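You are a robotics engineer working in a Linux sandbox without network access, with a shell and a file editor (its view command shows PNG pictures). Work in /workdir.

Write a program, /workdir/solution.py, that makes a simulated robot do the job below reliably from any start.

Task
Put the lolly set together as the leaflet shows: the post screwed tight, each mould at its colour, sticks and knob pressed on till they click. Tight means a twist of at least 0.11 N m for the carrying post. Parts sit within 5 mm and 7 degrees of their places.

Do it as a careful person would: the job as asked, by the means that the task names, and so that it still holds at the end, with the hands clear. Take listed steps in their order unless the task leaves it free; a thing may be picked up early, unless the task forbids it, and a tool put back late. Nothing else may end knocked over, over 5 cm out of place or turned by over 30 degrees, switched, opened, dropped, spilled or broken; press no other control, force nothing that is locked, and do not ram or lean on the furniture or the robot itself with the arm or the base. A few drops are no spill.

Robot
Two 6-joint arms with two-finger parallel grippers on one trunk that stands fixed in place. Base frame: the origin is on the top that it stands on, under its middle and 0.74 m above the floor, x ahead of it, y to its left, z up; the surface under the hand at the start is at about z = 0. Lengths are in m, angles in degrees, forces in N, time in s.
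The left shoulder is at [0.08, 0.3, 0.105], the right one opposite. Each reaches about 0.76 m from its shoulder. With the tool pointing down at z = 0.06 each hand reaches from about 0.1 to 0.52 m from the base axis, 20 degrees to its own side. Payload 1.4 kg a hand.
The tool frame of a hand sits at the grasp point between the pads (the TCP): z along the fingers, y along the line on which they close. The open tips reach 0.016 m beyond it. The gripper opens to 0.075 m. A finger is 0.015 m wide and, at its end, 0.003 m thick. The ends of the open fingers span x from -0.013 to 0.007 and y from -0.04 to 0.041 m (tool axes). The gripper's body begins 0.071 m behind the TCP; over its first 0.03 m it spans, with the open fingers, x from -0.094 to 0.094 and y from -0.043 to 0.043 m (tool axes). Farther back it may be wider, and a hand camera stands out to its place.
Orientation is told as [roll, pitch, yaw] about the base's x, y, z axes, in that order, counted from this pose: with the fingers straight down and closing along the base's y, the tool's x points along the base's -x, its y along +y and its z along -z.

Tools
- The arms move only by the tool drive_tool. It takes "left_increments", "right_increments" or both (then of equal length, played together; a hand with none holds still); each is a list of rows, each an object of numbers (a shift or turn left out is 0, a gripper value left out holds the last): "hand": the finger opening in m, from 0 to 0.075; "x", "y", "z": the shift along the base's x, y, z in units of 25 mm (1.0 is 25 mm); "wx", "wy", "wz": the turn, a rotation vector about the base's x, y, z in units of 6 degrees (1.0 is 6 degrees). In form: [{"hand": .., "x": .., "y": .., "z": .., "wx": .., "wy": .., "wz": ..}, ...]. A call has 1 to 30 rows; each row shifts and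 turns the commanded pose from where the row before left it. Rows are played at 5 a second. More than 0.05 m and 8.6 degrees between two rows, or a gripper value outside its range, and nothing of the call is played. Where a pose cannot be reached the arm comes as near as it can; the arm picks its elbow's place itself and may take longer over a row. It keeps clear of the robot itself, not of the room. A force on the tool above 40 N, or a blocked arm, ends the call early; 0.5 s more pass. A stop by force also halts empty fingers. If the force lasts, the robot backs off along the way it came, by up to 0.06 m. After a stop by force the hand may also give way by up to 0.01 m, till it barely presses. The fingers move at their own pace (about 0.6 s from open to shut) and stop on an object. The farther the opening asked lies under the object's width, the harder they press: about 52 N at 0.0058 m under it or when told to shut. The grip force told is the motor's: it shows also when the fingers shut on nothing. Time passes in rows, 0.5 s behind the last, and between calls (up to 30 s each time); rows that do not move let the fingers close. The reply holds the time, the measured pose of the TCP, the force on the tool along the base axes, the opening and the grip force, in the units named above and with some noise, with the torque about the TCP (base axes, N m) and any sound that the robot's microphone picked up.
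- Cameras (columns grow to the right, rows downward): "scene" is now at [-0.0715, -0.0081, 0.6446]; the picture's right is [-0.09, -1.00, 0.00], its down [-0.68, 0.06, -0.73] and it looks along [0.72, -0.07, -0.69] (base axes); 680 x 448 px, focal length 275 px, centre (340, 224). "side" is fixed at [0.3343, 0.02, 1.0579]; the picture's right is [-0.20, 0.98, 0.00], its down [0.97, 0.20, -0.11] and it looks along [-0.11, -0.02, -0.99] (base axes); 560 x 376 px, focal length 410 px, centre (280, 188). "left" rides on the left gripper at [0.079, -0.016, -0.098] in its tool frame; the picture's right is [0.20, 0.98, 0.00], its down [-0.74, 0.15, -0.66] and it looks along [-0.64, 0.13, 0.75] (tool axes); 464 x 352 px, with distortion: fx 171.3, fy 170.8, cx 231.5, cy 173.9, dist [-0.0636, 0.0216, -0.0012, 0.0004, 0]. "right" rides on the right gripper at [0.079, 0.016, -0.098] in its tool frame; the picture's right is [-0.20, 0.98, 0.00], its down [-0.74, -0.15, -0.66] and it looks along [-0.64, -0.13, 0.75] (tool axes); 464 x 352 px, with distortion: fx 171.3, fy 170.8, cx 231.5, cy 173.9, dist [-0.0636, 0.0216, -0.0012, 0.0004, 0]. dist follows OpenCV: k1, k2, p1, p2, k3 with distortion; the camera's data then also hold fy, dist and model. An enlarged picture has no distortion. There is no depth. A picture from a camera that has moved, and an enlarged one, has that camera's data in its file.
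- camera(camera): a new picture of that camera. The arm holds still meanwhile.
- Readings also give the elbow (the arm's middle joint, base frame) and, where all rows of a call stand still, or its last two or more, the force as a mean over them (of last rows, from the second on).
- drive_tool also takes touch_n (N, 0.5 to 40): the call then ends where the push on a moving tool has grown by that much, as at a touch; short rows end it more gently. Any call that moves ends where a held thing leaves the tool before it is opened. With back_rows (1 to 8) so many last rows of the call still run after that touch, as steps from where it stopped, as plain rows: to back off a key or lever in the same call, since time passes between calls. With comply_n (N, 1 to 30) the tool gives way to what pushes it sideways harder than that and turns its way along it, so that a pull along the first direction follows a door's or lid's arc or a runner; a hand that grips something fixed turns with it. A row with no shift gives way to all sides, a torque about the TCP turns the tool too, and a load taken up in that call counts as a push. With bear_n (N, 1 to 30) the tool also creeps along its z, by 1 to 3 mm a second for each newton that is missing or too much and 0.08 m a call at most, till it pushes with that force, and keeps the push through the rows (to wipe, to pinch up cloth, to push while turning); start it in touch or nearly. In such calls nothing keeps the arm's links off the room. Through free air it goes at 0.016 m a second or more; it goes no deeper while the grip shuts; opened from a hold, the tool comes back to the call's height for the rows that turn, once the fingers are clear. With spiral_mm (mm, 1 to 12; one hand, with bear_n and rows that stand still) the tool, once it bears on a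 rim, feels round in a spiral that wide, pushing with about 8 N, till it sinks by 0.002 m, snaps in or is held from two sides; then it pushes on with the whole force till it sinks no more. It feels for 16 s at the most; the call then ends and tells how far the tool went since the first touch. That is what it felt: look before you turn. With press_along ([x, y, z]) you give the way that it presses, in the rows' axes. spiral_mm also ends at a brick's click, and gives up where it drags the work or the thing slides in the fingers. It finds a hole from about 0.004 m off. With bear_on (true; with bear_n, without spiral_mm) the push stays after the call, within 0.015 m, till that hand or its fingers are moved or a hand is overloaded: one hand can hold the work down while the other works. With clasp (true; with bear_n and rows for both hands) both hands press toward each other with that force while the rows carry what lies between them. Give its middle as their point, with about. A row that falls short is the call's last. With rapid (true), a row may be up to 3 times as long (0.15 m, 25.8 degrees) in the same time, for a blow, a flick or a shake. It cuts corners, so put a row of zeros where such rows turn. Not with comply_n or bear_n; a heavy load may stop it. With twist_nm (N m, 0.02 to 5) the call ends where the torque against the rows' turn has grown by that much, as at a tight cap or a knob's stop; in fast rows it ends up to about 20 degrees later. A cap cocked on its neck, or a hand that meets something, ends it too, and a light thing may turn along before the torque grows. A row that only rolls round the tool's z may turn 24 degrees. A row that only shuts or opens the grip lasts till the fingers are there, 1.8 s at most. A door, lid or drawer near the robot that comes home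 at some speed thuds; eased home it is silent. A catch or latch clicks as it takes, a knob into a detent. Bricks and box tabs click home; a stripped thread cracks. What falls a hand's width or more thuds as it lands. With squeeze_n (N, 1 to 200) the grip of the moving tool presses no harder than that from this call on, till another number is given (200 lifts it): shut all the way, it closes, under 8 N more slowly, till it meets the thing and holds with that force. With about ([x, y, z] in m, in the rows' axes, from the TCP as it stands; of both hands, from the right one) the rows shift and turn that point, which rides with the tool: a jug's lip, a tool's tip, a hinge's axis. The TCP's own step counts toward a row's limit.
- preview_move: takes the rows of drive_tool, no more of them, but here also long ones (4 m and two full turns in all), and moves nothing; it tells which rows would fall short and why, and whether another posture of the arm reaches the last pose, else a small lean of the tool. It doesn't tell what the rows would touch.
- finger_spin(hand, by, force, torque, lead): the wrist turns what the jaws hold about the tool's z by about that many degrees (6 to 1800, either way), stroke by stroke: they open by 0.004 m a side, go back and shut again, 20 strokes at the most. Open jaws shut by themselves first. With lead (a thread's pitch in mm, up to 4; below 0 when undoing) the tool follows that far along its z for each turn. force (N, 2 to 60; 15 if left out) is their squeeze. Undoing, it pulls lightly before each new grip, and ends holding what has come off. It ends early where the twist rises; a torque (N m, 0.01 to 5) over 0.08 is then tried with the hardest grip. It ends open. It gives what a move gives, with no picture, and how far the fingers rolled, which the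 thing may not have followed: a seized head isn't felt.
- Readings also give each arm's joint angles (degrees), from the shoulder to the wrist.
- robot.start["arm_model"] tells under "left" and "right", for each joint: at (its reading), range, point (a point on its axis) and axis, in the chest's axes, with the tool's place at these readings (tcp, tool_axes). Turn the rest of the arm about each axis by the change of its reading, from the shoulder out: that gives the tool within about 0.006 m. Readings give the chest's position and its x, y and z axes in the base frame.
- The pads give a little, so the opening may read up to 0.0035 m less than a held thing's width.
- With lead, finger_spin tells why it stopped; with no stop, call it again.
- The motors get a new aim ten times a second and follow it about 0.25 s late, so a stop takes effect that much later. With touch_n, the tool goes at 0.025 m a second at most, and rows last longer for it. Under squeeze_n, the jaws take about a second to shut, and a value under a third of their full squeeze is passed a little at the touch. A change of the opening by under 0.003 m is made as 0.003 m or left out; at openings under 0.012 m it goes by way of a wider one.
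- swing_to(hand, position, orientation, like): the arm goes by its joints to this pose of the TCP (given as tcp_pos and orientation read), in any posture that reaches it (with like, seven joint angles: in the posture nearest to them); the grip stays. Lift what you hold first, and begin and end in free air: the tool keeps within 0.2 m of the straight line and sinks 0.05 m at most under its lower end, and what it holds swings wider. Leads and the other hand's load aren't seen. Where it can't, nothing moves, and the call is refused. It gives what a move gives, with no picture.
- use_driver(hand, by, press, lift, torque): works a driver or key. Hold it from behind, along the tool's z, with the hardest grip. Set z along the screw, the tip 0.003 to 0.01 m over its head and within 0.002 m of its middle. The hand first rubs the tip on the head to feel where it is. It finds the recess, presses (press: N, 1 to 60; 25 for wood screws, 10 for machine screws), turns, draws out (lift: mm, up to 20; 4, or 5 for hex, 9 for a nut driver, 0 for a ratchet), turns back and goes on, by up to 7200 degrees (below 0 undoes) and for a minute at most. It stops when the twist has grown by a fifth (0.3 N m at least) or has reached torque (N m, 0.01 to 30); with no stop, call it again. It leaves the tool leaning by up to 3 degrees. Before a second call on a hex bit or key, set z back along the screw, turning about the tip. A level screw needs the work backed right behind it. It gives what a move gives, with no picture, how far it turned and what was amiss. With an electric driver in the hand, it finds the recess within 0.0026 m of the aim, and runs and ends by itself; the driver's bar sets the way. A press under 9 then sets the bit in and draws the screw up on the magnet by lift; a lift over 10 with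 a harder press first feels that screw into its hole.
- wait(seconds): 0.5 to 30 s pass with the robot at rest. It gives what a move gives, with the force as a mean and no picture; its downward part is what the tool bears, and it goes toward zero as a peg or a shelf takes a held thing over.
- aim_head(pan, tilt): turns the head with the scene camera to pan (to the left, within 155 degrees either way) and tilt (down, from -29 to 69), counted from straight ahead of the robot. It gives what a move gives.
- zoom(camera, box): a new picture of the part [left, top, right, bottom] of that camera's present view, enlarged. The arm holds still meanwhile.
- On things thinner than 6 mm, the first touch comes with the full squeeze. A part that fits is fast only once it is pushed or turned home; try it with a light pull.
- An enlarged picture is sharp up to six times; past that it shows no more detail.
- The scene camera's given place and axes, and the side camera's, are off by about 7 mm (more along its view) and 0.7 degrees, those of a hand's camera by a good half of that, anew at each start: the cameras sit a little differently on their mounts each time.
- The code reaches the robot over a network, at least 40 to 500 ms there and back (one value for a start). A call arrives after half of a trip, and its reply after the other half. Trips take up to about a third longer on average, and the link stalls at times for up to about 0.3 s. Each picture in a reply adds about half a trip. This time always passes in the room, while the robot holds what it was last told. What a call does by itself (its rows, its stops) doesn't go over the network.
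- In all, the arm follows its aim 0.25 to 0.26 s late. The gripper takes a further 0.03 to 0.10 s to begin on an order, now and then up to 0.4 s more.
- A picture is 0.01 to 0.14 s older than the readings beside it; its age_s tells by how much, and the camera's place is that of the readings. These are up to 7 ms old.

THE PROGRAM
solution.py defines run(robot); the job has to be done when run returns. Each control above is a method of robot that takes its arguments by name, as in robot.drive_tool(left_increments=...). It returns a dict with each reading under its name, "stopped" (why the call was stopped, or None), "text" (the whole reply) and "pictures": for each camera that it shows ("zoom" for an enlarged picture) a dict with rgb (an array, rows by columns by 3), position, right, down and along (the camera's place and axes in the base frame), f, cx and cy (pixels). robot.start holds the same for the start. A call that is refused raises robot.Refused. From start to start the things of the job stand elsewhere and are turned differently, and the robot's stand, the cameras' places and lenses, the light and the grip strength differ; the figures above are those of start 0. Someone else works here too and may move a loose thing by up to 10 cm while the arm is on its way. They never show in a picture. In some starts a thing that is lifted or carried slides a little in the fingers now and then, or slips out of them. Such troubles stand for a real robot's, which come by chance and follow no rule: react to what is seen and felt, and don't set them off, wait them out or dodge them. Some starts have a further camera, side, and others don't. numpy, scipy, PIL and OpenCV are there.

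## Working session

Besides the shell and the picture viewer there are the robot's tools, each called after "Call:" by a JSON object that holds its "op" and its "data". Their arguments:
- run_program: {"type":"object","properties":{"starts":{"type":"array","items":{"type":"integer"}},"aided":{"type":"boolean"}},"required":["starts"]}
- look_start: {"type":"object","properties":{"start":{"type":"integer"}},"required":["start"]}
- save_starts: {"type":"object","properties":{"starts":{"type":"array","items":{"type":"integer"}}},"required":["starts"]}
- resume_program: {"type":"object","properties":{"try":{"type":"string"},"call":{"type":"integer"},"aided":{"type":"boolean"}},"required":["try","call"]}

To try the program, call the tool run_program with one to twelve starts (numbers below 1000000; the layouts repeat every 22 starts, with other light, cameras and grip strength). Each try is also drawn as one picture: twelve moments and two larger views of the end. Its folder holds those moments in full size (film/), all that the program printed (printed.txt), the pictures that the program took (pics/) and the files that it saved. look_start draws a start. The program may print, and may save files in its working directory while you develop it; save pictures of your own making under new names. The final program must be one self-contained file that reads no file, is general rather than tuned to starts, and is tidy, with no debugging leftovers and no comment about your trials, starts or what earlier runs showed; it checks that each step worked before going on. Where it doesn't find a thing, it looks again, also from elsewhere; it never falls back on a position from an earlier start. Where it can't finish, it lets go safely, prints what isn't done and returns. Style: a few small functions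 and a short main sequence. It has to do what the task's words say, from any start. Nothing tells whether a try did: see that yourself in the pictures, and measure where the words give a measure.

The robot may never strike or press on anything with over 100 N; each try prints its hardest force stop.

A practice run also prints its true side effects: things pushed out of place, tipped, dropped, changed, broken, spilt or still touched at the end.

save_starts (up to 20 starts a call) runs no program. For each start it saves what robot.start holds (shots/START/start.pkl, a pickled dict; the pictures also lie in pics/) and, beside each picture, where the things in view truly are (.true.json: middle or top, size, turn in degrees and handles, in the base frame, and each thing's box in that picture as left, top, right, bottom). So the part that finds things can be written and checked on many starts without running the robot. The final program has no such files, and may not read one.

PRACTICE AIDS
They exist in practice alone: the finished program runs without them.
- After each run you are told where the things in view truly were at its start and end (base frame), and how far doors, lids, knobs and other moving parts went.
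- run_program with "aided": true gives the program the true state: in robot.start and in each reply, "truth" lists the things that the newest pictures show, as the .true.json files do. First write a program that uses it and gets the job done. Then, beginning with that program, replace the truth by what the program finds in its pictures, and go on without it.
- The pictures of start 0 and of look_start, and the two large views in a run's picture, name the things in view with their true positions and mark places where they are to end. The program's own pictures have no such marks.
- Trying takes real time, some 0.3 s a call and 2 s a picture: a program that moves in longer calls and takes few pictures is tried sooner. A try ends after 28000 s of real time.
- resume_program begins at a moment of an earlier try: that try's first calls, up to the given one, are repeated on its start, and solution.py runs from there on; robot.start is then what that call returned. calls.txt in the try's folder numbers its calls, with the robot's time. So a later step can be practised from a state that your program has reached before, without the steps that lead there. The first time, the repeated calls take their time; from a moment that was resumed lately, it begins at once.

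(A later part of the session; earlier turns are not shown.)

View /tmp/t.png

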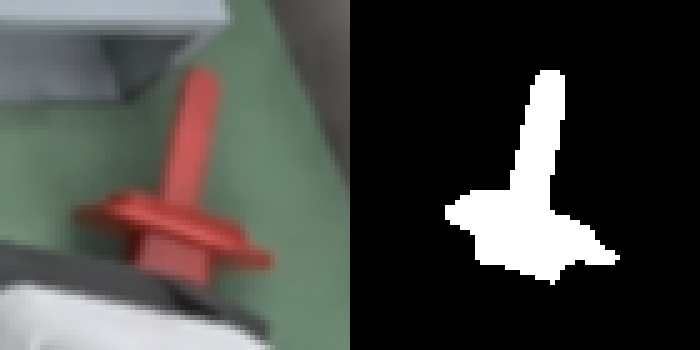

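```bash
cd /workdir && sed -n 514,526p runs/029_start232/log.txt | sed 's/  */ /g; s/\[ /[/g' | cut -c7-170; echo; sed -n 640,700p runs/029_start224/log.txt | grep -v "SINK\|route\|FREE_HAND" | sed 's/  */ /g; s/\[ /[/g' | cut -c7-150 | head -42
```

```text
 #681 > TAKE orange mould right tilt55 w46 cost5.9
 #681 route l 2 0.0s [12. -35. 100. 48. 0. 0.]
 #683 route r 3 0.1s [38. 10. 120. 40. -34. 101.]
 #689 fit hand1 orange mould pic 96 share 0.78 n 104/133 moved [0.7 1.4 1.2 | -0.3 0.0 -0.1] vs truth 
 #690 slid r z63 [-0.6 -0.4 -0.4 | -0.0 0.2 -0.1] F[-2.1 -0.9 -0.4] M[-0.05 0.01 -0.05] dq[0.02 -0.01 -0.11 -0.06 0.11 -0.05] w62.3 push 0
 #691 slid r z23 [0.5 1.2 3.2 | 0.4 -0.3 -0.0] F[0.7 -0.5 1.5] M[-0.05 -0.02 -0.01] dq[-0.06 0.44 0.14 -0.06 0.11 -0.11] w62.3 push 0
 #692 fit hand1 orange mould pic 97 share 0.79 n 105/133 moved [-0.5 -0.1 0.3 | 0.0 0.0 -0.0] vs truth 
 #695 TROUBLE in take the fingers missed the orange mould
 #695 > GET_BEARINGS 
 #695 > FREE_HAND left:None
 #695 > FREE_HAND right:None
 #698 slid r z99 [-0.7 -0.5 -2.8 | -0.5 0.4 -0.0] F[0. -0.3 -0.6] M[0. -0.01 0.03] dq[-0.05 -0.37 -0.09 -0.12 -0.12 -0.04] w67.5 push 0
 #698 route r 3 0.1s [-12. -35. 100. 48. 0. 0.]

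 #810 fit locate? 2.6s purple mould pic 123 share 0.77 n 155/202 moved [1.5 -0.7 -2.4 | -0.1 2.0 -0.4] vs truth 
 #814 fit locate 0.9s purple mould pic 124 share 0.84 n 169/202 moved [0.0 0.3 0.0 | -0.2 -0.1 0.0] vs truth 
 #814 < look_around (171.3 91.3 19.9 y83.2 t87.8) 18.5s
 #814 seated 8 fast 8 errors
 #814 > FETCH purple mould
 #814 > BEST_STATION [purple mould blue mould green mould]
 #814 < best_station (347.9 0.6 0.0 y-155.0 t0.0) 9.6s
 #814 > CARRY_STAND (347.9 0.6 0.0 y-155.0 t0.0)
 #814 > LONGEST_STROKE [(307.9 -9.4 0.0 y-155.0 t0.0) (317.9 -9.4 0.0 y-155.0 t0.0) (327.9 0.6 0.0 y-155.0 t0.0)]
 #814 < longest_stroke [right tilt35 w34 cost0.0 [(307.9 -9.4 0.0 y-155.0 t0.0) (317.9 -9.4 0.0 y-155.0 t0.0) (327.9 0.6 0.0 y-155.0 t0.0)]] 0.1
 #814 > TAKE knob right tilt35 w34 cost0.0
 #821 fit hand1 knob pic 125 share 0.88 n 80/91 moved [0.4 1.2 -0.3 | -0.2 -0.0 4.0] vs truth 
 #822 slid r z220 [0.0 -1.3 0.5 | 0.0 -0.0 -0.3] F[-0.8 -1.7 -0.5] M[0.03 -0.05 0. ] dq[0.11 0.21 -0.12 -0.06 -0.09 -0.12] w50.0 push 0
 #823 slid r z185 [-0.0 -0.8 0.4 | -0.1 0.0 -0.2] F[-0.2 -1. -0.6] M[0.01 -0.03 0.04] dq[0.05 0.05 0.07 -0.19 -0.06 -0.07] w50.0 push 0
 #824 fit hand1 knob pic 126 share 0.97 n 84/87 moved [1.0 0.2 0.2 | 0.1 0.0 0.6] vs truth 
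 #827 > CARRY_ALONG right:knob (0.7 -0.3 185.8 y27.1 t145.0) [(307.9 -9.4 0.0 y-155.0 t0.0) (317.9 -9.4 0.0 y-155.0 t0.0) (327.9 0.6 0.0 y-155.0
 #828 slid r z202 [-2.7 -4.3 -8.8 | -1.5 1.5 -0.0] F[-1.2 -1.4 -6.3] M[0.05 -0.03 -0.01] dq[0.22 -1.13 -1.36 -2.38 0.32 0.08] w31.8 push -2
 #829 slid r z202 [-2.3 -2.1 -6.2 | -1.0 1.1 -0.3] F[0.4 -0.3 -4.3] M[-0.03 0.03 0.03] dq[-0.04 -1.11 -1.04 -2.08 -0.13 -0.34] w31.8 push -2
 #830 slid r z186 [-0.9 -1.4 0.1 | -0.3 0.3 -0.2] F[-1. -0.2 -0.7] M[-0.11 -0.08 -0.05] dq[0.01 -0.02 0.22 -0.61 -0.12 -0.1 ] w31.8 push 0
 #830 < carry_along True 19.5s
 #830 > LET_GO right:knob
 #833 slid r z220 [-0.1 0.1 0.5 | 0.1 -0.2 -0.1] F[0.2 1. 1.1] M[-0.01 -0.01 -0.02] dq[-0.05 0.2 -0.23 0.24 -0.11 -0.06] w48.6 push 0
 #835 fit hand1 knob pic 127 share 0.84 n 93/111 moved [-0.3 0.3 -0.5 | 0.3 -0.5 0.2] vs truth 
 #836 fit hand1 stand pic 128 share 0.99 n 150/152 moved [-1.4 -0.5 0.2 | 0.0 -0.0 0.2] vs truth 
 #836 > TAKE purple mould left tilt40 w27 cost4.6
 #844 fit hand1 purple mould pic 129 share 0.92 n 186/203 moved [-0.5 1.1 1.0 | -0.8 0.2 -0.3] vs truth 
 #845 slid l z62 [-0.3 -0.4 0.4 | 0.1 -0.2 -0.1] F[-0.1 0.5 1.6] M[0. 0.03 0. ] dq[0.37 0.36 -0.01 0.12 0.21 0.41] w42.3 push 0
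 #846 slid l z22 [1.4 -0.3 1.5 | 0.1 -0.1 -0.0] F[-0.2 0.3 0.7] M[-0.03 -0.02 -0.01] dq[0.06 -0.22 0.45 -0.12 0.12 0. ] w42.3 push 0
 #847 fit hand1 purple mould pic 130 share 0.53 n 62/116 moved [0.5 0.3 0.2 | 0.0 0.0 0.3] vs truth 
 #849 > LIFT_OUT left:purple mould
 #850 slid l z27 [-2.4 -0.4 -1.7 | 0.1 0.4 0.1] F[0.8 1.4 -1.1] M[-0.03 0.01 -0.01] dq[0.5 0.33 -0.49 0.3 0.11 0.82] w25.5 push 0
 #851 slid l z62 [-1.6 -0.9 -2.1 | 0.3 0.2 0.2] F[0.1 -0.2 -1.4] M[0. 0.04 0.06] dq[0.96 0.55 -0.61 0.89 0.5 1.54] w25.5 push 0
 #853 fit hand3 purple mould pic 131 share 0.82 n 135/164 moved [-0.2 -3.1 -2.2 | 1.4 -0.1 0.1] vs truth 
 #853 > DELIVER left:purple mould
 #854 fit hand1 stand pic 132 share 1.00 n 349/350 moved [-0.1 -0.1 -0.0 | 0.0 0.0 -0.1] vs truth 
 #854 > INSERT left:purple mould
 #859 fit hand1 purple mould pic 133 share 0.93 n 153/165 moved [-0.3 0.8 4.1 | 0.2 0.2 0.2] vs truth 
 #860 fit hand1 stand pic 134 share 0.98 n 243/248 moved [-0.9 0.3 -0.5 | -0.0 0.1 -0.1] vs truth 
 #860 > LOWER left:purple mould (263.3 6.1 5.6 y-155.0 t0.1) 0.0280 0.0140
 #861 slid l z134 [-0.9 -0.4 1.6 | -0.2 -0.0 -0.0] F[-1.3 1.2 -0.7] M[-0.06 0.01 0. ] dq[0.15 0.15 0.19 -0.18 -0.04 0.15] w25.5 push 0
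 #862 slid l z119 [-1.7 0.8 2.5 | -0.0 -0.1 -0.1] F[-1.1 1.5 -1.1] M[-0.04 0.02 0.01] dq[0.24 0.4 0.02 -0.44 0.04 0.15] w25.5 push 0
 #867 slid l z112 [0.2 -0.1 2.4 | -0.2 -0.0 -0.2] F[0.6 -1.6 0.9] M[0.02 0.02 -0.03] dq[-0.04 0.36 0.11 -0.1 -0.02 -0.29] w25.5 push 0
```

```bash
cd /workdir && ls && wc -l src/*.py && cat build.sh
```

```text
__pycache__
bias1.py
bias2.py
build.sh
calib.py
calib2.py
calib3.py
calib4.py
counter.py
dbg.py
dev.py
dims.py
ed.py
edge.py
edge2.py
fl.py
fl2.py
fstat.py
heldset.py
heldtest.py
ins1.py
knob1.py
knob2.py
laxtest.py
lay.py
lg.sh
mock.py
mould1.py
mould2.py
mould3.py
mould4.py
mould5.py
p26.py
p27.py
p28.py
p29.py
p30.py
p31.py
p32.py
p33.py
p34.py
p35.py
pics
pk.py
pl1.py
pl2.py
replay.py
rk.py
rk2.py
runs
sc.py
sc2.py
sc3.py
sheet.py
shots
show_lower.py
solution.py
src
src_v020
src_v025
src_v027
src_v028
src_v029
src_v030
start0
stat_press.py
sv0.py
sv1.py
sv2.py
sv3.py
sv4.py
t1.py
t2.py
t3.py
t4.py
t5.py
t6.py
tile.py
   199 src/arm.py
    85 src/calibrate.py
   112 src/cell.py
    38 src/devkit.py
    38 src/exp1.py
    33 src/exp10.py
    49 src/exp11.py
    25 src/exp12.py
    21 src/exp13.py
    53 src/exp14.py
    23 src/exp15.py
    26 src/exp16.py
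    36 src/exp2.py
    34 src/exp3.py
    12 src/exp4.py
    14 src/exp5.py
    29 src/exp6.py
    27 src/exp7.py
    39 src/exp8.py
    15 src/exp9.py
    38 src/expbase.py
    64 src/expkit.py
   245 src/fit.py
    85 src/grips.py
   145 src/kin.py
   125 src/main.py
   282 src/plan.py
   118 src/room.py
   304 src/skills.py
   298 src/survey.py
    58 src/things.py
  2670 total
#!/bin/bash
# usage: build.sh exp6  -> library + dev kit + experiment
cd /workdir; cat src/kin.py src/fit.py src/things.py src/arm.py src/room.py src/grips.py src/cell.py src/survey.py src/calibrate.py src/plan.py src/skills.py $(for f in "$@"; do echo src/$f.py; done) > solution.py; python -m py_compile solution.py
```

```bash
cd /workdir && cat src/kin.py src/fit.py src/things.py
```

```text
import collections
import functools
import itertools

import cv2
import numpy as np
from scipy.optimize import least_squares
from scipy.sparse import coo_matrix
from scipy.sparse.csgraph import dijkstra
from scipy.spatial import ConvexHull, cKDTree
from scipy.spatial.distance import cdist
from scipy.spatial.transform import Rotation

# ---------------------------------------------------------------- geometry

UP = np.array([0.0, 0.0, 1.0])


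def unit(v):
    v = np.asarray(v, float)
    return v / np.maximum(np.linalg.norm(v, axis=-1, keepdims=True), 1e-12)


def rot(vector):
    """Rotation matrix of a rotation vector in radians."""
    return cv2.Rodrigues(np.asarray(vector, float))[0]


def rotvec(t):
    return Rotation.from_matrix(t[:3, :3]).as_rotvec()


def pose(position=(0, 0, 0), rotation=None):
    t = np.eye(4)
    t[:3, 3] = position
    if rotation is not None:
        t[:3, :3] = rotation[:3, :3]
    return t


def shift(x=0.0, y=0.0, z=0.0):
    return pose((x, y, z))


def raised(t, height):
    return shift(z=height) @ t


def turn(axis, degrees):
    i = "xyz".index(axis)
    j, k = (i + 1) % 3, (i + 2) % 3
    t, a = np.eye(4), np.radians(degrees)
    t[j, j] = t[k, k] = np.cos(a)
    t[k, j], t[j, k] = np.sin(a), -np.sin(a)
    return t


def inv(t):
    return pose(-t[:3, :3].T @ t[:3, 3], t[:3, :3].T)


def apply(t, points):
    return np.asarray(points, float) @ t[:3, :3].T + t[:3, 3]


def step_between(a, b):
    """Shift (m) and turn (rad), along the base's axes, that take pose a to pose b."""
    return np.r_[b[:3, 3] - a[:3, 3], rotvec(b[:3, :3] @ a[:3, :3].T)]


def stepped(a, step):
    return pose(a[:3, 3] + step[:3], rot(step[3:]) @ a[:3, :3])


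def yaw_of(t):
    return np.degrees(np.arctan2(t[1, 0], t[0, 0]))


def tilt_of(t):
    return np.degrees(np.arccos(np.clip(t[2, 2], -1, 1)))


def flat(t):
    """The pose on the table, upright, that is nearest to t."""
    return shift(*t[:2, 3]) @ turn("z", yaw_of(t))


def alike(a, b, within):
    """Whether two poses differ by less than so many metres within a hand's breadth of their origins."""
    return np.abs(a - b)[:3].dot((0.05, 0.05, 0.05, 1)).max() < within


def wrap(degrees, period=360):
    return (degrees + period / 2) % period - period / 2


DOWN = turn("y", 180)

# ---------------------------------------------------------------- arm model

UPPER_ARM, FOREARM, WRIST_DROP = 0.264, (0.245, 0.06), 0.074
SHOULDER = shift(0.02, 0, 0.105)
FLANGE = shift(-0.044, 0, -0.1663) @ DOWN
JOINT_RANGE = np.array([[-148, 148], [-88, 118], [24, 175], [-88, 88], [-88, 88], [-118, 118]], float)


def link_frames(base, q):
    """Frames of shoulder, elbow, wrist, wrist centre and tool at the joint angles q (degrees)."""
    shoulder = base @ turn("z", q[0]) @ SHOULDER @ turn("y", q[1])
    elbow = shoulder @ shift(z=UPPER_ARM) @ turn("y", q[2] - 90)
    wrist = elbow @ shift(FOREARM[0], 0, FOREARM[1]) @ turn("y", q[3] - 90)
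    centre = wrist @ shift(z=-WRIST_DROP) @ turn("x", -q[4])
    return shoulder, elbow, wrist, centre, centre @ turn("z", -q[5]) @ FLANGE


def forward(base, q):
    return link_frames(base, q)[-1]


def inverse(base, tool):
    """Joint angles for a pose of the tool; None where it lies beyond the arm's length."""
    centre = inv(base) @ tool @ inv(FLANGE)
    yaw = np.degrees(np.arctan2(centre[1, 3], centre[0, 3]))
    m = inv(SHOULDER) @ turn("z", -yaw) @ centre
    pitch = np.arctan2(m[0, 2], m[2, 2])
    x, z = m[0, 3] + WRIST_DROP * np.sin(pitch), m[2, 3] + WRIST_DROP * np.cos(pitch)
    fore = np.hypot(*FOREARM)
    c = (x * x + z * z - UPPER_ARM ** 2 - fore ** 2) / (2 * UPPER_ARM * fore)
    if abs(c) >= 1:
        return None
    bend = np.arccos(c)
    lean = np.arctan2(x, z) - np.arctan2(fore * np.sin(bend), UPPER_ARM + fore * c)
    elbow = bend + np.arctan2(FOREARM[1], FOREARM[0])
    angles = [lean, elbow, pitch + np.pi - lean - elbow, np.arcsin(m[1, 2]), -np.arctan2(m[1, 0], m[1, 1])]
    return np.r_[yaw, wrap(np.degrees(angles))]


def margin(q):
    """Degrees that the joints keep from their ends."""
    return -90.0 if q is None else np.minimum(q - JOINT_RANGE[:, 0], JOINT_RANGE[:, 1] - q).min()


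def read_pose(reply, side):
    r = Rotation.from_euler("xyz", reply[side + "_orientation"], degrees=True).as_matrix()
    return pose(reply[side + "_tcp_pos"], r @ DOWN[:3, :3])

# ---------------------------------------------------------------- shapes and how they are fitted to pictures


def box(x, y, z):
    return np.array([(a, b, c) for a in x for b in y for c in z], float)


def ring(radius, z, sides=24):
    a = 2 * np.pi * np.arange(sides) / sides
    return np.c_[radius * np.cos(a), radius * np.sin(a), np.full(sides, z)]


def oblong(length, width, z, corner=0.0, at=(0, 0)):
    """Outline, counter-clockwise, of a level rectangle with rounded corners."""
    points = []
    for k, (sx, sy) in enumerate([(1, 1), (-1, 1), (-1, -1), (1, -1)]):
        for a in np.linspace(0, np.pi / 2, 5 if corner else 1) + k * np.pi / 2:
            points.append((at[0] + sx * (length / 2 - corner) + corner * np.cos(a),
                           at[1] + sy * (width / 2 - corner) + corner * np.sin(a), z))
    return np.array(points)


def along(a, b, spacing):
    n = max(1, int(round(np.linalg.norm(b - a) / spacing)))
    return a + (b - a) * ((np.arange(n) + 0.5) / n)[:, None]


def dotted(triangle, spacing):
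    n = int(np.linalg.norm(triangle - np.roll(triangle, 1, 0), axis=1).max() / spacing) + 1
    i, j = np.triu_indices(n + 1)
    return np.c_[i, j - i, n - j] / n @ triangle


def thinned(points, spacing):
    return points[np.unique(np.round(points / spacing), axis=0, return_index=True)[1]]


class Shape:
    """A thing as convex pieces (mm), with the outlines of its bright top faces (holes run clockwise)."""

    def __init__(self, pieces, faces=(), spacing=3.0, silhouette=True):
        self.pieces = [np.vstack(p) / 1000 for p in pieces]
        self.planes, edges, skin = [], [], []
        for corners in self.pieces:
            hull = ConvexHull(corners)
            skin += [dotted(corners[triangle], spacing / 1500) for triangle in hull.simplices]
            self.planes.append(np.unique(hull.equations.round(7), axis=0))
            for i, neighbours in enumerate(hull.neighbors):
                for k, j in enumerate(neighbours):
                    n, m = hull.equations[i, :3], hull.equations[j, :3]
                    if j > i and n @ m < 0.99999:
                        a, b = corners[np.delete(hull.simplices[i], k)]
                        edges += [(p, unit(b - a), n, m, n + m) for p in along(a, b, spacing / 1000)]
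        self.skin = thinned(np.vstack(skin), max(spacing, 3) / 1000)
        edges = edges if silhouette else []
        self.drawn = np.zeros(len(edges), bool)
        for outline in faces:
            for a, b in zip(outline / 1000, np.roll(outline, -1, 0) / 1000):
                t = unit(b - a)
                edges += [(p, t, UP, -UP, np.cross(t, UP)) for p in along(a, b, spacing / 1000)]
        self.drawn = np.r_[self.drawn, np.ones(len(edges) - len(self.drawn), bool)]
        if edges:
            self.points, self.tangents, self.first, self.second, self.outward = map(np.array, zip(*edges))
        self.corners, self.tree = np.vstack(self.pieces), cKDTree(self.skin)
        self.low, self.high = self.corners.min(0), self.corners.max(0)
        self.centre = (self.low + self.high) / 2
        self.radius = np.linalg.norm(self.corners - self.centre, axis=1).max()

    def gap(self, points, most):
        """How near points in the shape's own frame come to its skin, up to the most that matters."""
        near = points[((points > self.low - most) & (points < self.high + most)).all(1)]
        return min(most, self.tree.query(near, distance_upper_bound=most)[0].min()) if len(near) else most

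    def distance(self, points):
        """How far points in the shape's own frame lie outside it, at the least."""
        return np.min([(points @ p[:, :3].T + p[:, 3]).max(1) for p in self.planes], axis=0)

    def hides(self, eye, points, grow):
        """Which points the shape, grown by so much, hides from the eye (all in its own frame)."""
        hidden = np.zeros(len(points), bool)
        for p in self.planes:
            start = p[:, :3] @ eye + p[:, 3] - grow
            rate = (points - eye) @ p[:, :3].T
            t = -start / np.where(np.abs(rate) < 1e-12, 1e-12, rate)
            enter = np.where(rate < 0, t, 0).max(1)
            hidden |= enter < np.where(rate >= 0, t, 1).min(1)
        return hidden


class View:
    """A picture without distortion, and the camera's frame in the base's."""

    def __init__(self, picture, frame, white=1.0):
        self.rgb = cv2.GaussianBlur((picture["rgb"] / white).astype(np.float32), (0, 0), 0.8)
        self.f, self.middle = picture["f"], np.array([picture["cx"], picture["cy"]]) - 0.5
        self.size = np.array(self.rgb.shape[1::-1])
        self.frame = frame
        self.blockers = []
        self.maps = {}

    def project(self, points):
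        p = apply(inv(self.frame), points)
        return p[..., :2] / np.maximum(p[..., 2:], 1e-3) * self.f + self.middle

    def rays(self, pixels):
        p = (np.asarray(pixels, float) - self.middle) / self.f
        return np.concatenate([p, np.ones_like(p[..., :1])], -1) @ self.frame[:3, :3].T

    def on_level(self, pixels, z):
        rays, eye = self.rays(pixels), self.frame[:3, 3]
        return eye + rays * (z - eye[2]) / np.minimum(rays[..., 2:], -1e-3)

    def likeness(self, colour):
        if colour not in self.maps:
            self.maps[colour] = likeness(self.rgb, colour).astype(np.float32)
        return self.maps[colour]


def sample(image, pixels):
    p = pixels.astype(np.float32)
    return cv2.remap(image, p[..., 0], p[..., 1], cv2.INTER_LINEAR, borderMode=cv2.BORDER_REPLICATE)


def visible_edges(view, shape, at):
    """Points of the shape's outline that the view shows: index, place, pixel, outward direction and worth.

    Those on an edge that is seen end on crowd together, and are worth little."""
    eye = apply(inv(at), view.frame[:3, 3])
    to_eye = eye - shape.points
    front, back = (shape.first * to_eye).sum(1) > 0, (shape.second * to_eye).sum(1) > 0
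    index = np.flatnonzero(np.where(shape.drawn, front, front != back))
    local = shape.points[index]
    points = apply(at, local)
    pixels = view.project(points)
    keep = ((pixels > 3) & (pixels < view.size - 4)).all(1)
    beside = local + unit(shape.outward[index]) * 2e-4
    behind = eye + (beside - eye) * np.where(shape.drawn[index], 0.995, 3.0)[:, None]
    keep &= ~shape.hides(eye, behind, 0.0)
    for other, place, grow in view.blockers:
        to_other = inv(place)
        keep &= ~other.hides(apply(to_other, view.frame[:3, 3]), apply(to_other, points), grow)
    index, points, pixels = index[keep], points[keep], pixels[keep]
    tangent = view.project(points + shape.tangents[index] @ at[:3, :3].T * 1e-3) - pixels
    outward = view.project(points + shape.outward[index] @ at[:3, :3].T * 1e-3) - pixels
    normals = unit(tangent[:, ::-1] * (1, -1))
    across = np.linalg.norm(np.cross(unit(to_eye[index]), shape.tangents[index]), axis=1)
    return index, points, pixels, normals * np.where((normals * outward).sum(1) < 0, -1, 1)[:, None], np.minimum(across / 0.45, 1)


def best_offset(view, colour, pixels, normals, reach):
    """The shift of the whole outline, in pixels, that lays it best on the edges of that colour."""
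    stride = max(2.0, reach / 16)
    soft = cv2.GaussianBlur(view.likeness(colour) if colour else view.rgb, (0, 0), stride * 0.8)
    grid = np.arange(-reach, reach + 1e-6, stride)
    offsets = np.stack(np.meshgrid(grid, grid), -1).reshape(-1, 1, 2)
    few = slice(None, None, max(1, len(pixels) // 200))
    p, n = pixels[few] + offsets, normals[few] * stride * 1.5
    fall = sample(soft, p - n) - sample(soft, p + n)
    score = np.clip(fall if colour else np.linalg.norm(fall, axis=2) / 100, -0.1, 0.4).mean(1)
    return offsets[np.argmax(score * (1 - 0.15 * (offsets[:, 0] ** 2).sum(1) / reach ** 2)), 0]


def nearest_edges(view, colour, pixels, normals, drawn, reach, trust):
    """For each point of an outline, how far out the picture's edge lies, and how clear it is (0 to 1)."""
    s = np.arange(-int(reach) - 4, int(reach) + 5, dtype=float)
    line = pixels[:, None] + normals[:, None] * s[:, None]
    rgb = sample(view.rgb, line)
    slope = np.linalg.norm(rgb[:, 2:] - rgb[:, :-2], axis=2)
    a, b, c = slope[:, 2:-4], slope[:, 3:-3], slope[:, 4:-2]
    clear = np.clip(b / 14, 0, 1) * (b >= a) * (b > c)
    if colour:
        like, inner, outer = sample(view.likeness(colour), line), rgb[:, 1:-7].sum(2), rgb[:, 7:-1].sum(2)
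        darker = np.clip(6 * (inner - outer) / (inner + 30), 0, 1) * (like[:, 2:-6] > 0.3)
        clear *= np.maximum(darker * drawn[:, None], np.clip(2 * (like[:, 1:-7] - like[:, 7:-1]), trust, 1))
    else:
        clear *= b > 7
    s = s[4:-4]
    best = np.argmax(clear * np.sqrt(b) / (1 + (s / reach) ** 2), axis=1)
    a, b, c, clear = (v[np.arange(len(best)), best] for v in (a, b, c, clear))
    return s[best] + np.clip(0.5 * (c - a) / np.maximum(2 * b - a - c, 1e-3), -0.5, 0.5), clear


class Fit:
    """Where a thing is, how many points of its outline are in view, and how many of them were found."""

    def __init__(self, at, shown, count):
        self.at, self.shown, self.count, self.share = at, shown, count, count / max(shown, 1)
        self.bonus = 0.0  # for a thing in a place that is made for it

    def hidden(self):
        return self.shown < 25

    def fair(self):
        return not self.hidden() and self.share >= 0.48

    def merit(self):
        return self.count / (self.shown + 25) + self.bonus

    def sure(self):
        return self.share > 0.78 - 2 * self.bonus


def first_good(fits):
    """The first of the fits that is clearly good, or else the best one."""
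    best = None
    for found in fits:
        best = found if best is None or found.merit() > best.merit() + 0.09 else best
        if best.share > 0.83:
            break
    return best


def fit(views, shape, colour, guess, slack, pivot=None, search=0.0, reach=0.004, trust=0.0):
    """Move the shape from its guessed pose till its outline lies on the edges that the views show.

    slack is how far the guess may be off (mm and degrees), along and about the axes of the frame pivot. Without a colour
    any edge counts; with one, edges that do not show it count by trust, since gloss may hide it."""
    pivot = guess @ pose(shape.centre) if pivot is None else pivot
    held, moved = inv(pivot) @ guess, np.zeros(6)
    prior = np.diag(1 / np.r_[np.array(slack[:3]) / 1000, np.radians(slack[3:])] ** 2)
    rounds = ([None] if search else []) + list(np.geomspace(reach, 0.0007, 9))
    for wide in rounds:
        frame = pivot @ pose(moved[:3], rot(moved[3:]))
        matrix, vector, shown, count = prior.copy(), -prior @ moved, 0, 0
        for view in views:
            index, points, pixels, normals, worth = visible_edges(view, shape, frame @ held)
            if len(index) < 4:
                continue
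            scale = view.f / np.median(apply(inv(view.frame), points)[:, 2])
            if wide is None:
                miss = normals @ best_offset(view, colour, pixels, normals, search * scale)
                weight = 0.02 * worth
            else:
                span = max(2.5, wide * scale)
                miss, clear = nearest_edges(view, colour, pixels, normals, shape.drawn[index], span, trust)
                weight = 0.25 * worth * clear / (1 + (3 * miss / span) ** 2) ** 2 / max(1.0, span / 3)
                shown, count = shown + worth.sum(), count + worth @ ((clear > 0.2) & (np.abs(miss) < span * 0.6))
            axes = pivot[:3, :3].T
            moves = [np.tile(a, (len(points), 1)) for a in axes] + [np.cross(a, points - frame[:3, 3]) for a in axes]
            slopes = ((view.project(points + 1e-5 * np.array(moves)) - pixels) * normals).sum(2) / 1e-5
            matrix += (slopes * weight) @ slopes.T
            vector += (slopes * weight) @ miss
        moved += np.linalg.solve(matrix, vector)
    return Fit(pivot @ pose(moved[:3], rot(moved[3:])) @ held, shown, count)

# ---------------------------------------------------------------- the things of the job (mm) and the robot's body

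COLUMN, ROW, DECK, POCKET_FLOOR, STUD_TOP = 72, 40, 34, 6, 46
POCKETS = {"red": (-COLUMN, ROW), "orange": (0, ROW), "yellow": (COLUMN, ROW),
           "green": (-COLUMN, -ROW), "blue": (0, -ROW), "purple": (COLUMN, -ROW)}
STAND = Shape([[box((-110, 110), (-70, 70), (0, DECK))]],
              [oblong(220, 140, DECK)] + [oblong(43, 24.7, DECK, at=p)[::-1] for p in POCKETS.values()]
              + [oblong(36, 8, DECK + 0.2, at=(x, y * 61 / ROW))[::-1] for x, y in POCKETS.values()],
              spacing=4, silhouette=False)
MOULD = Shape([[oblong(39.5, 19.2, 0, 4.6), oblong(46.5, 26.9, 88, 7.2)]], [oblong(42.4, 22.7, 88, 6)[::-1]], spacing=2)
STICK = Shape([[oblong(23.6, 11.9, 1, 2.6), oblong(23.6, 11.9, 33.7, 2.6), oblong(17.2, 8.8, 39, 2.5)],
               [oblong(53, 34, 0, 9), oblong(53, 34, 3, 9)],
               [oblong(41, 21.5, 1, 6), oblong(41, 21.5, -4, 6), oblong(37, 18, -6.5, 5)],
               [oblong(11, 3.2, 0, 1), oblong(11, 3.2, -51.8, 1), oblong(6.2, 3.2, -56, 1)]], spacing=1.5)
POST = Shape([[ring(7.8, 0), ring(7.8, 95)], [ring(12.75, 94.4, 8), ring(12.75, 124.6, 8)],
              [ring(4.8, 124), ring(4.8, 134.4), ring(3.4, 135.8)]], spacing=2)
KNOB = Shape([[ring(17 * np.cos(a), 28 + 17 * np.sin(a), 20) for a in np.linspace(-1.4, 1.4, 11)],
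              [ring(11.2, 0, 20), ring(11.2, 13.5, 20)]], spacing=1.5)
MOULD_SLOTS = [(x, y, 5) for x in (-74, 0, 74) for y in (-40, 40)]
STICK_SLOTS = [(x, y, 64) for x in (-74, 0, 74) for y in (-85, -5)]
LOW_RACK = Shape([[box((-110, 110), (-70, 70), (0, 14))]],
                 [oblong(220, 140, 14)] + [oblong(44.5, 25.5, 14, at=p)[::-1] for p in MOULD_SLOTS],
                 spacing=4, silhouette=False)
TALL_RACK = Shape([[box((-110, 110), (-115, 25), (0, 64))], [box((-110, 110), (24, 115), (0, 34))]],
                  [oblong(220, 140, 64, at=(0, -45)), oblong(220, 90, 34, at=(0, 70))]
                  + [oblong(42, 22.5, 64, at=p)[::-1] for p in STICK_SLOTS], spacing=4, silhouette=False)
COUNTER = Shape([[box((50, 620), (-70, -12), (0, 170))], [box((50, 620), (-70, -50), (170, 450))]], spacing=6, silhouette=False)

# Hue, half the width of its band, and least saturation.
HUES = {"red": (1, 13, 0.4), "orange": (25, 11, 0.5), "yellow": (45, 12, 0.5), "green": (127, 30, 0.38),
        "teal": (182, 20, 0.4), "blue": (217, 16, 0.42), "purple": (270, 28, 0.3)}


def likeness(rgb, colour):
    """How much each pixel of a white-balanced picture looks like the colour, from 0 to 1."""
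    hue, saturation, value = cv2.split(cv2.cvtColor(rgb, cv2.COLOR_RGB2HSV))
    if colour == "white":
        low = rgb.min(2)
        return np.clip(low / np.percentile(low, 98), 0, 1) ** 2
    middle, width, least = HUES[colour]
    return (np.clip(2.5 - 2 * np.abs(wrap(hue - middle)) / width, 0, 1)
            * np.clip(0.5 + (saturation - least) / 0.2, 0, 1) * np.clip((value - 12) / 15, 0, 1))


def white_of(rgb):
    """The colour cast of a picture, from the brightest pixels that are not clipped."""
    pixels = rgb.reshape(-1, 3).astype(np.float32)
    pixels = pixels[pixels.max(1) < 250]
    white = pixels[pixels.min(1) >= np.percentile(pixels.min(1), 94)].mean(0)
    return white / white.mean()


SHAPES = {"stand": STAND, "post": POST, "knob": KNOB, "low rack": LOW_RACK, "tall rack": TALL_RACK, "counter": COUNTER}
COLOURS = {"stand": "white", "post": "teal", "knob": None, "low rack": None, "tall rack": None, "counter": None}
for _colour in POCKETS:
    SHAPES[_colour + " mould"], SHAPES[_colour + " stick"] = MOULD, STICK
    COLOURS[_colour + " mould"] = COLOURS[_colour + " stick"] = _colour
```

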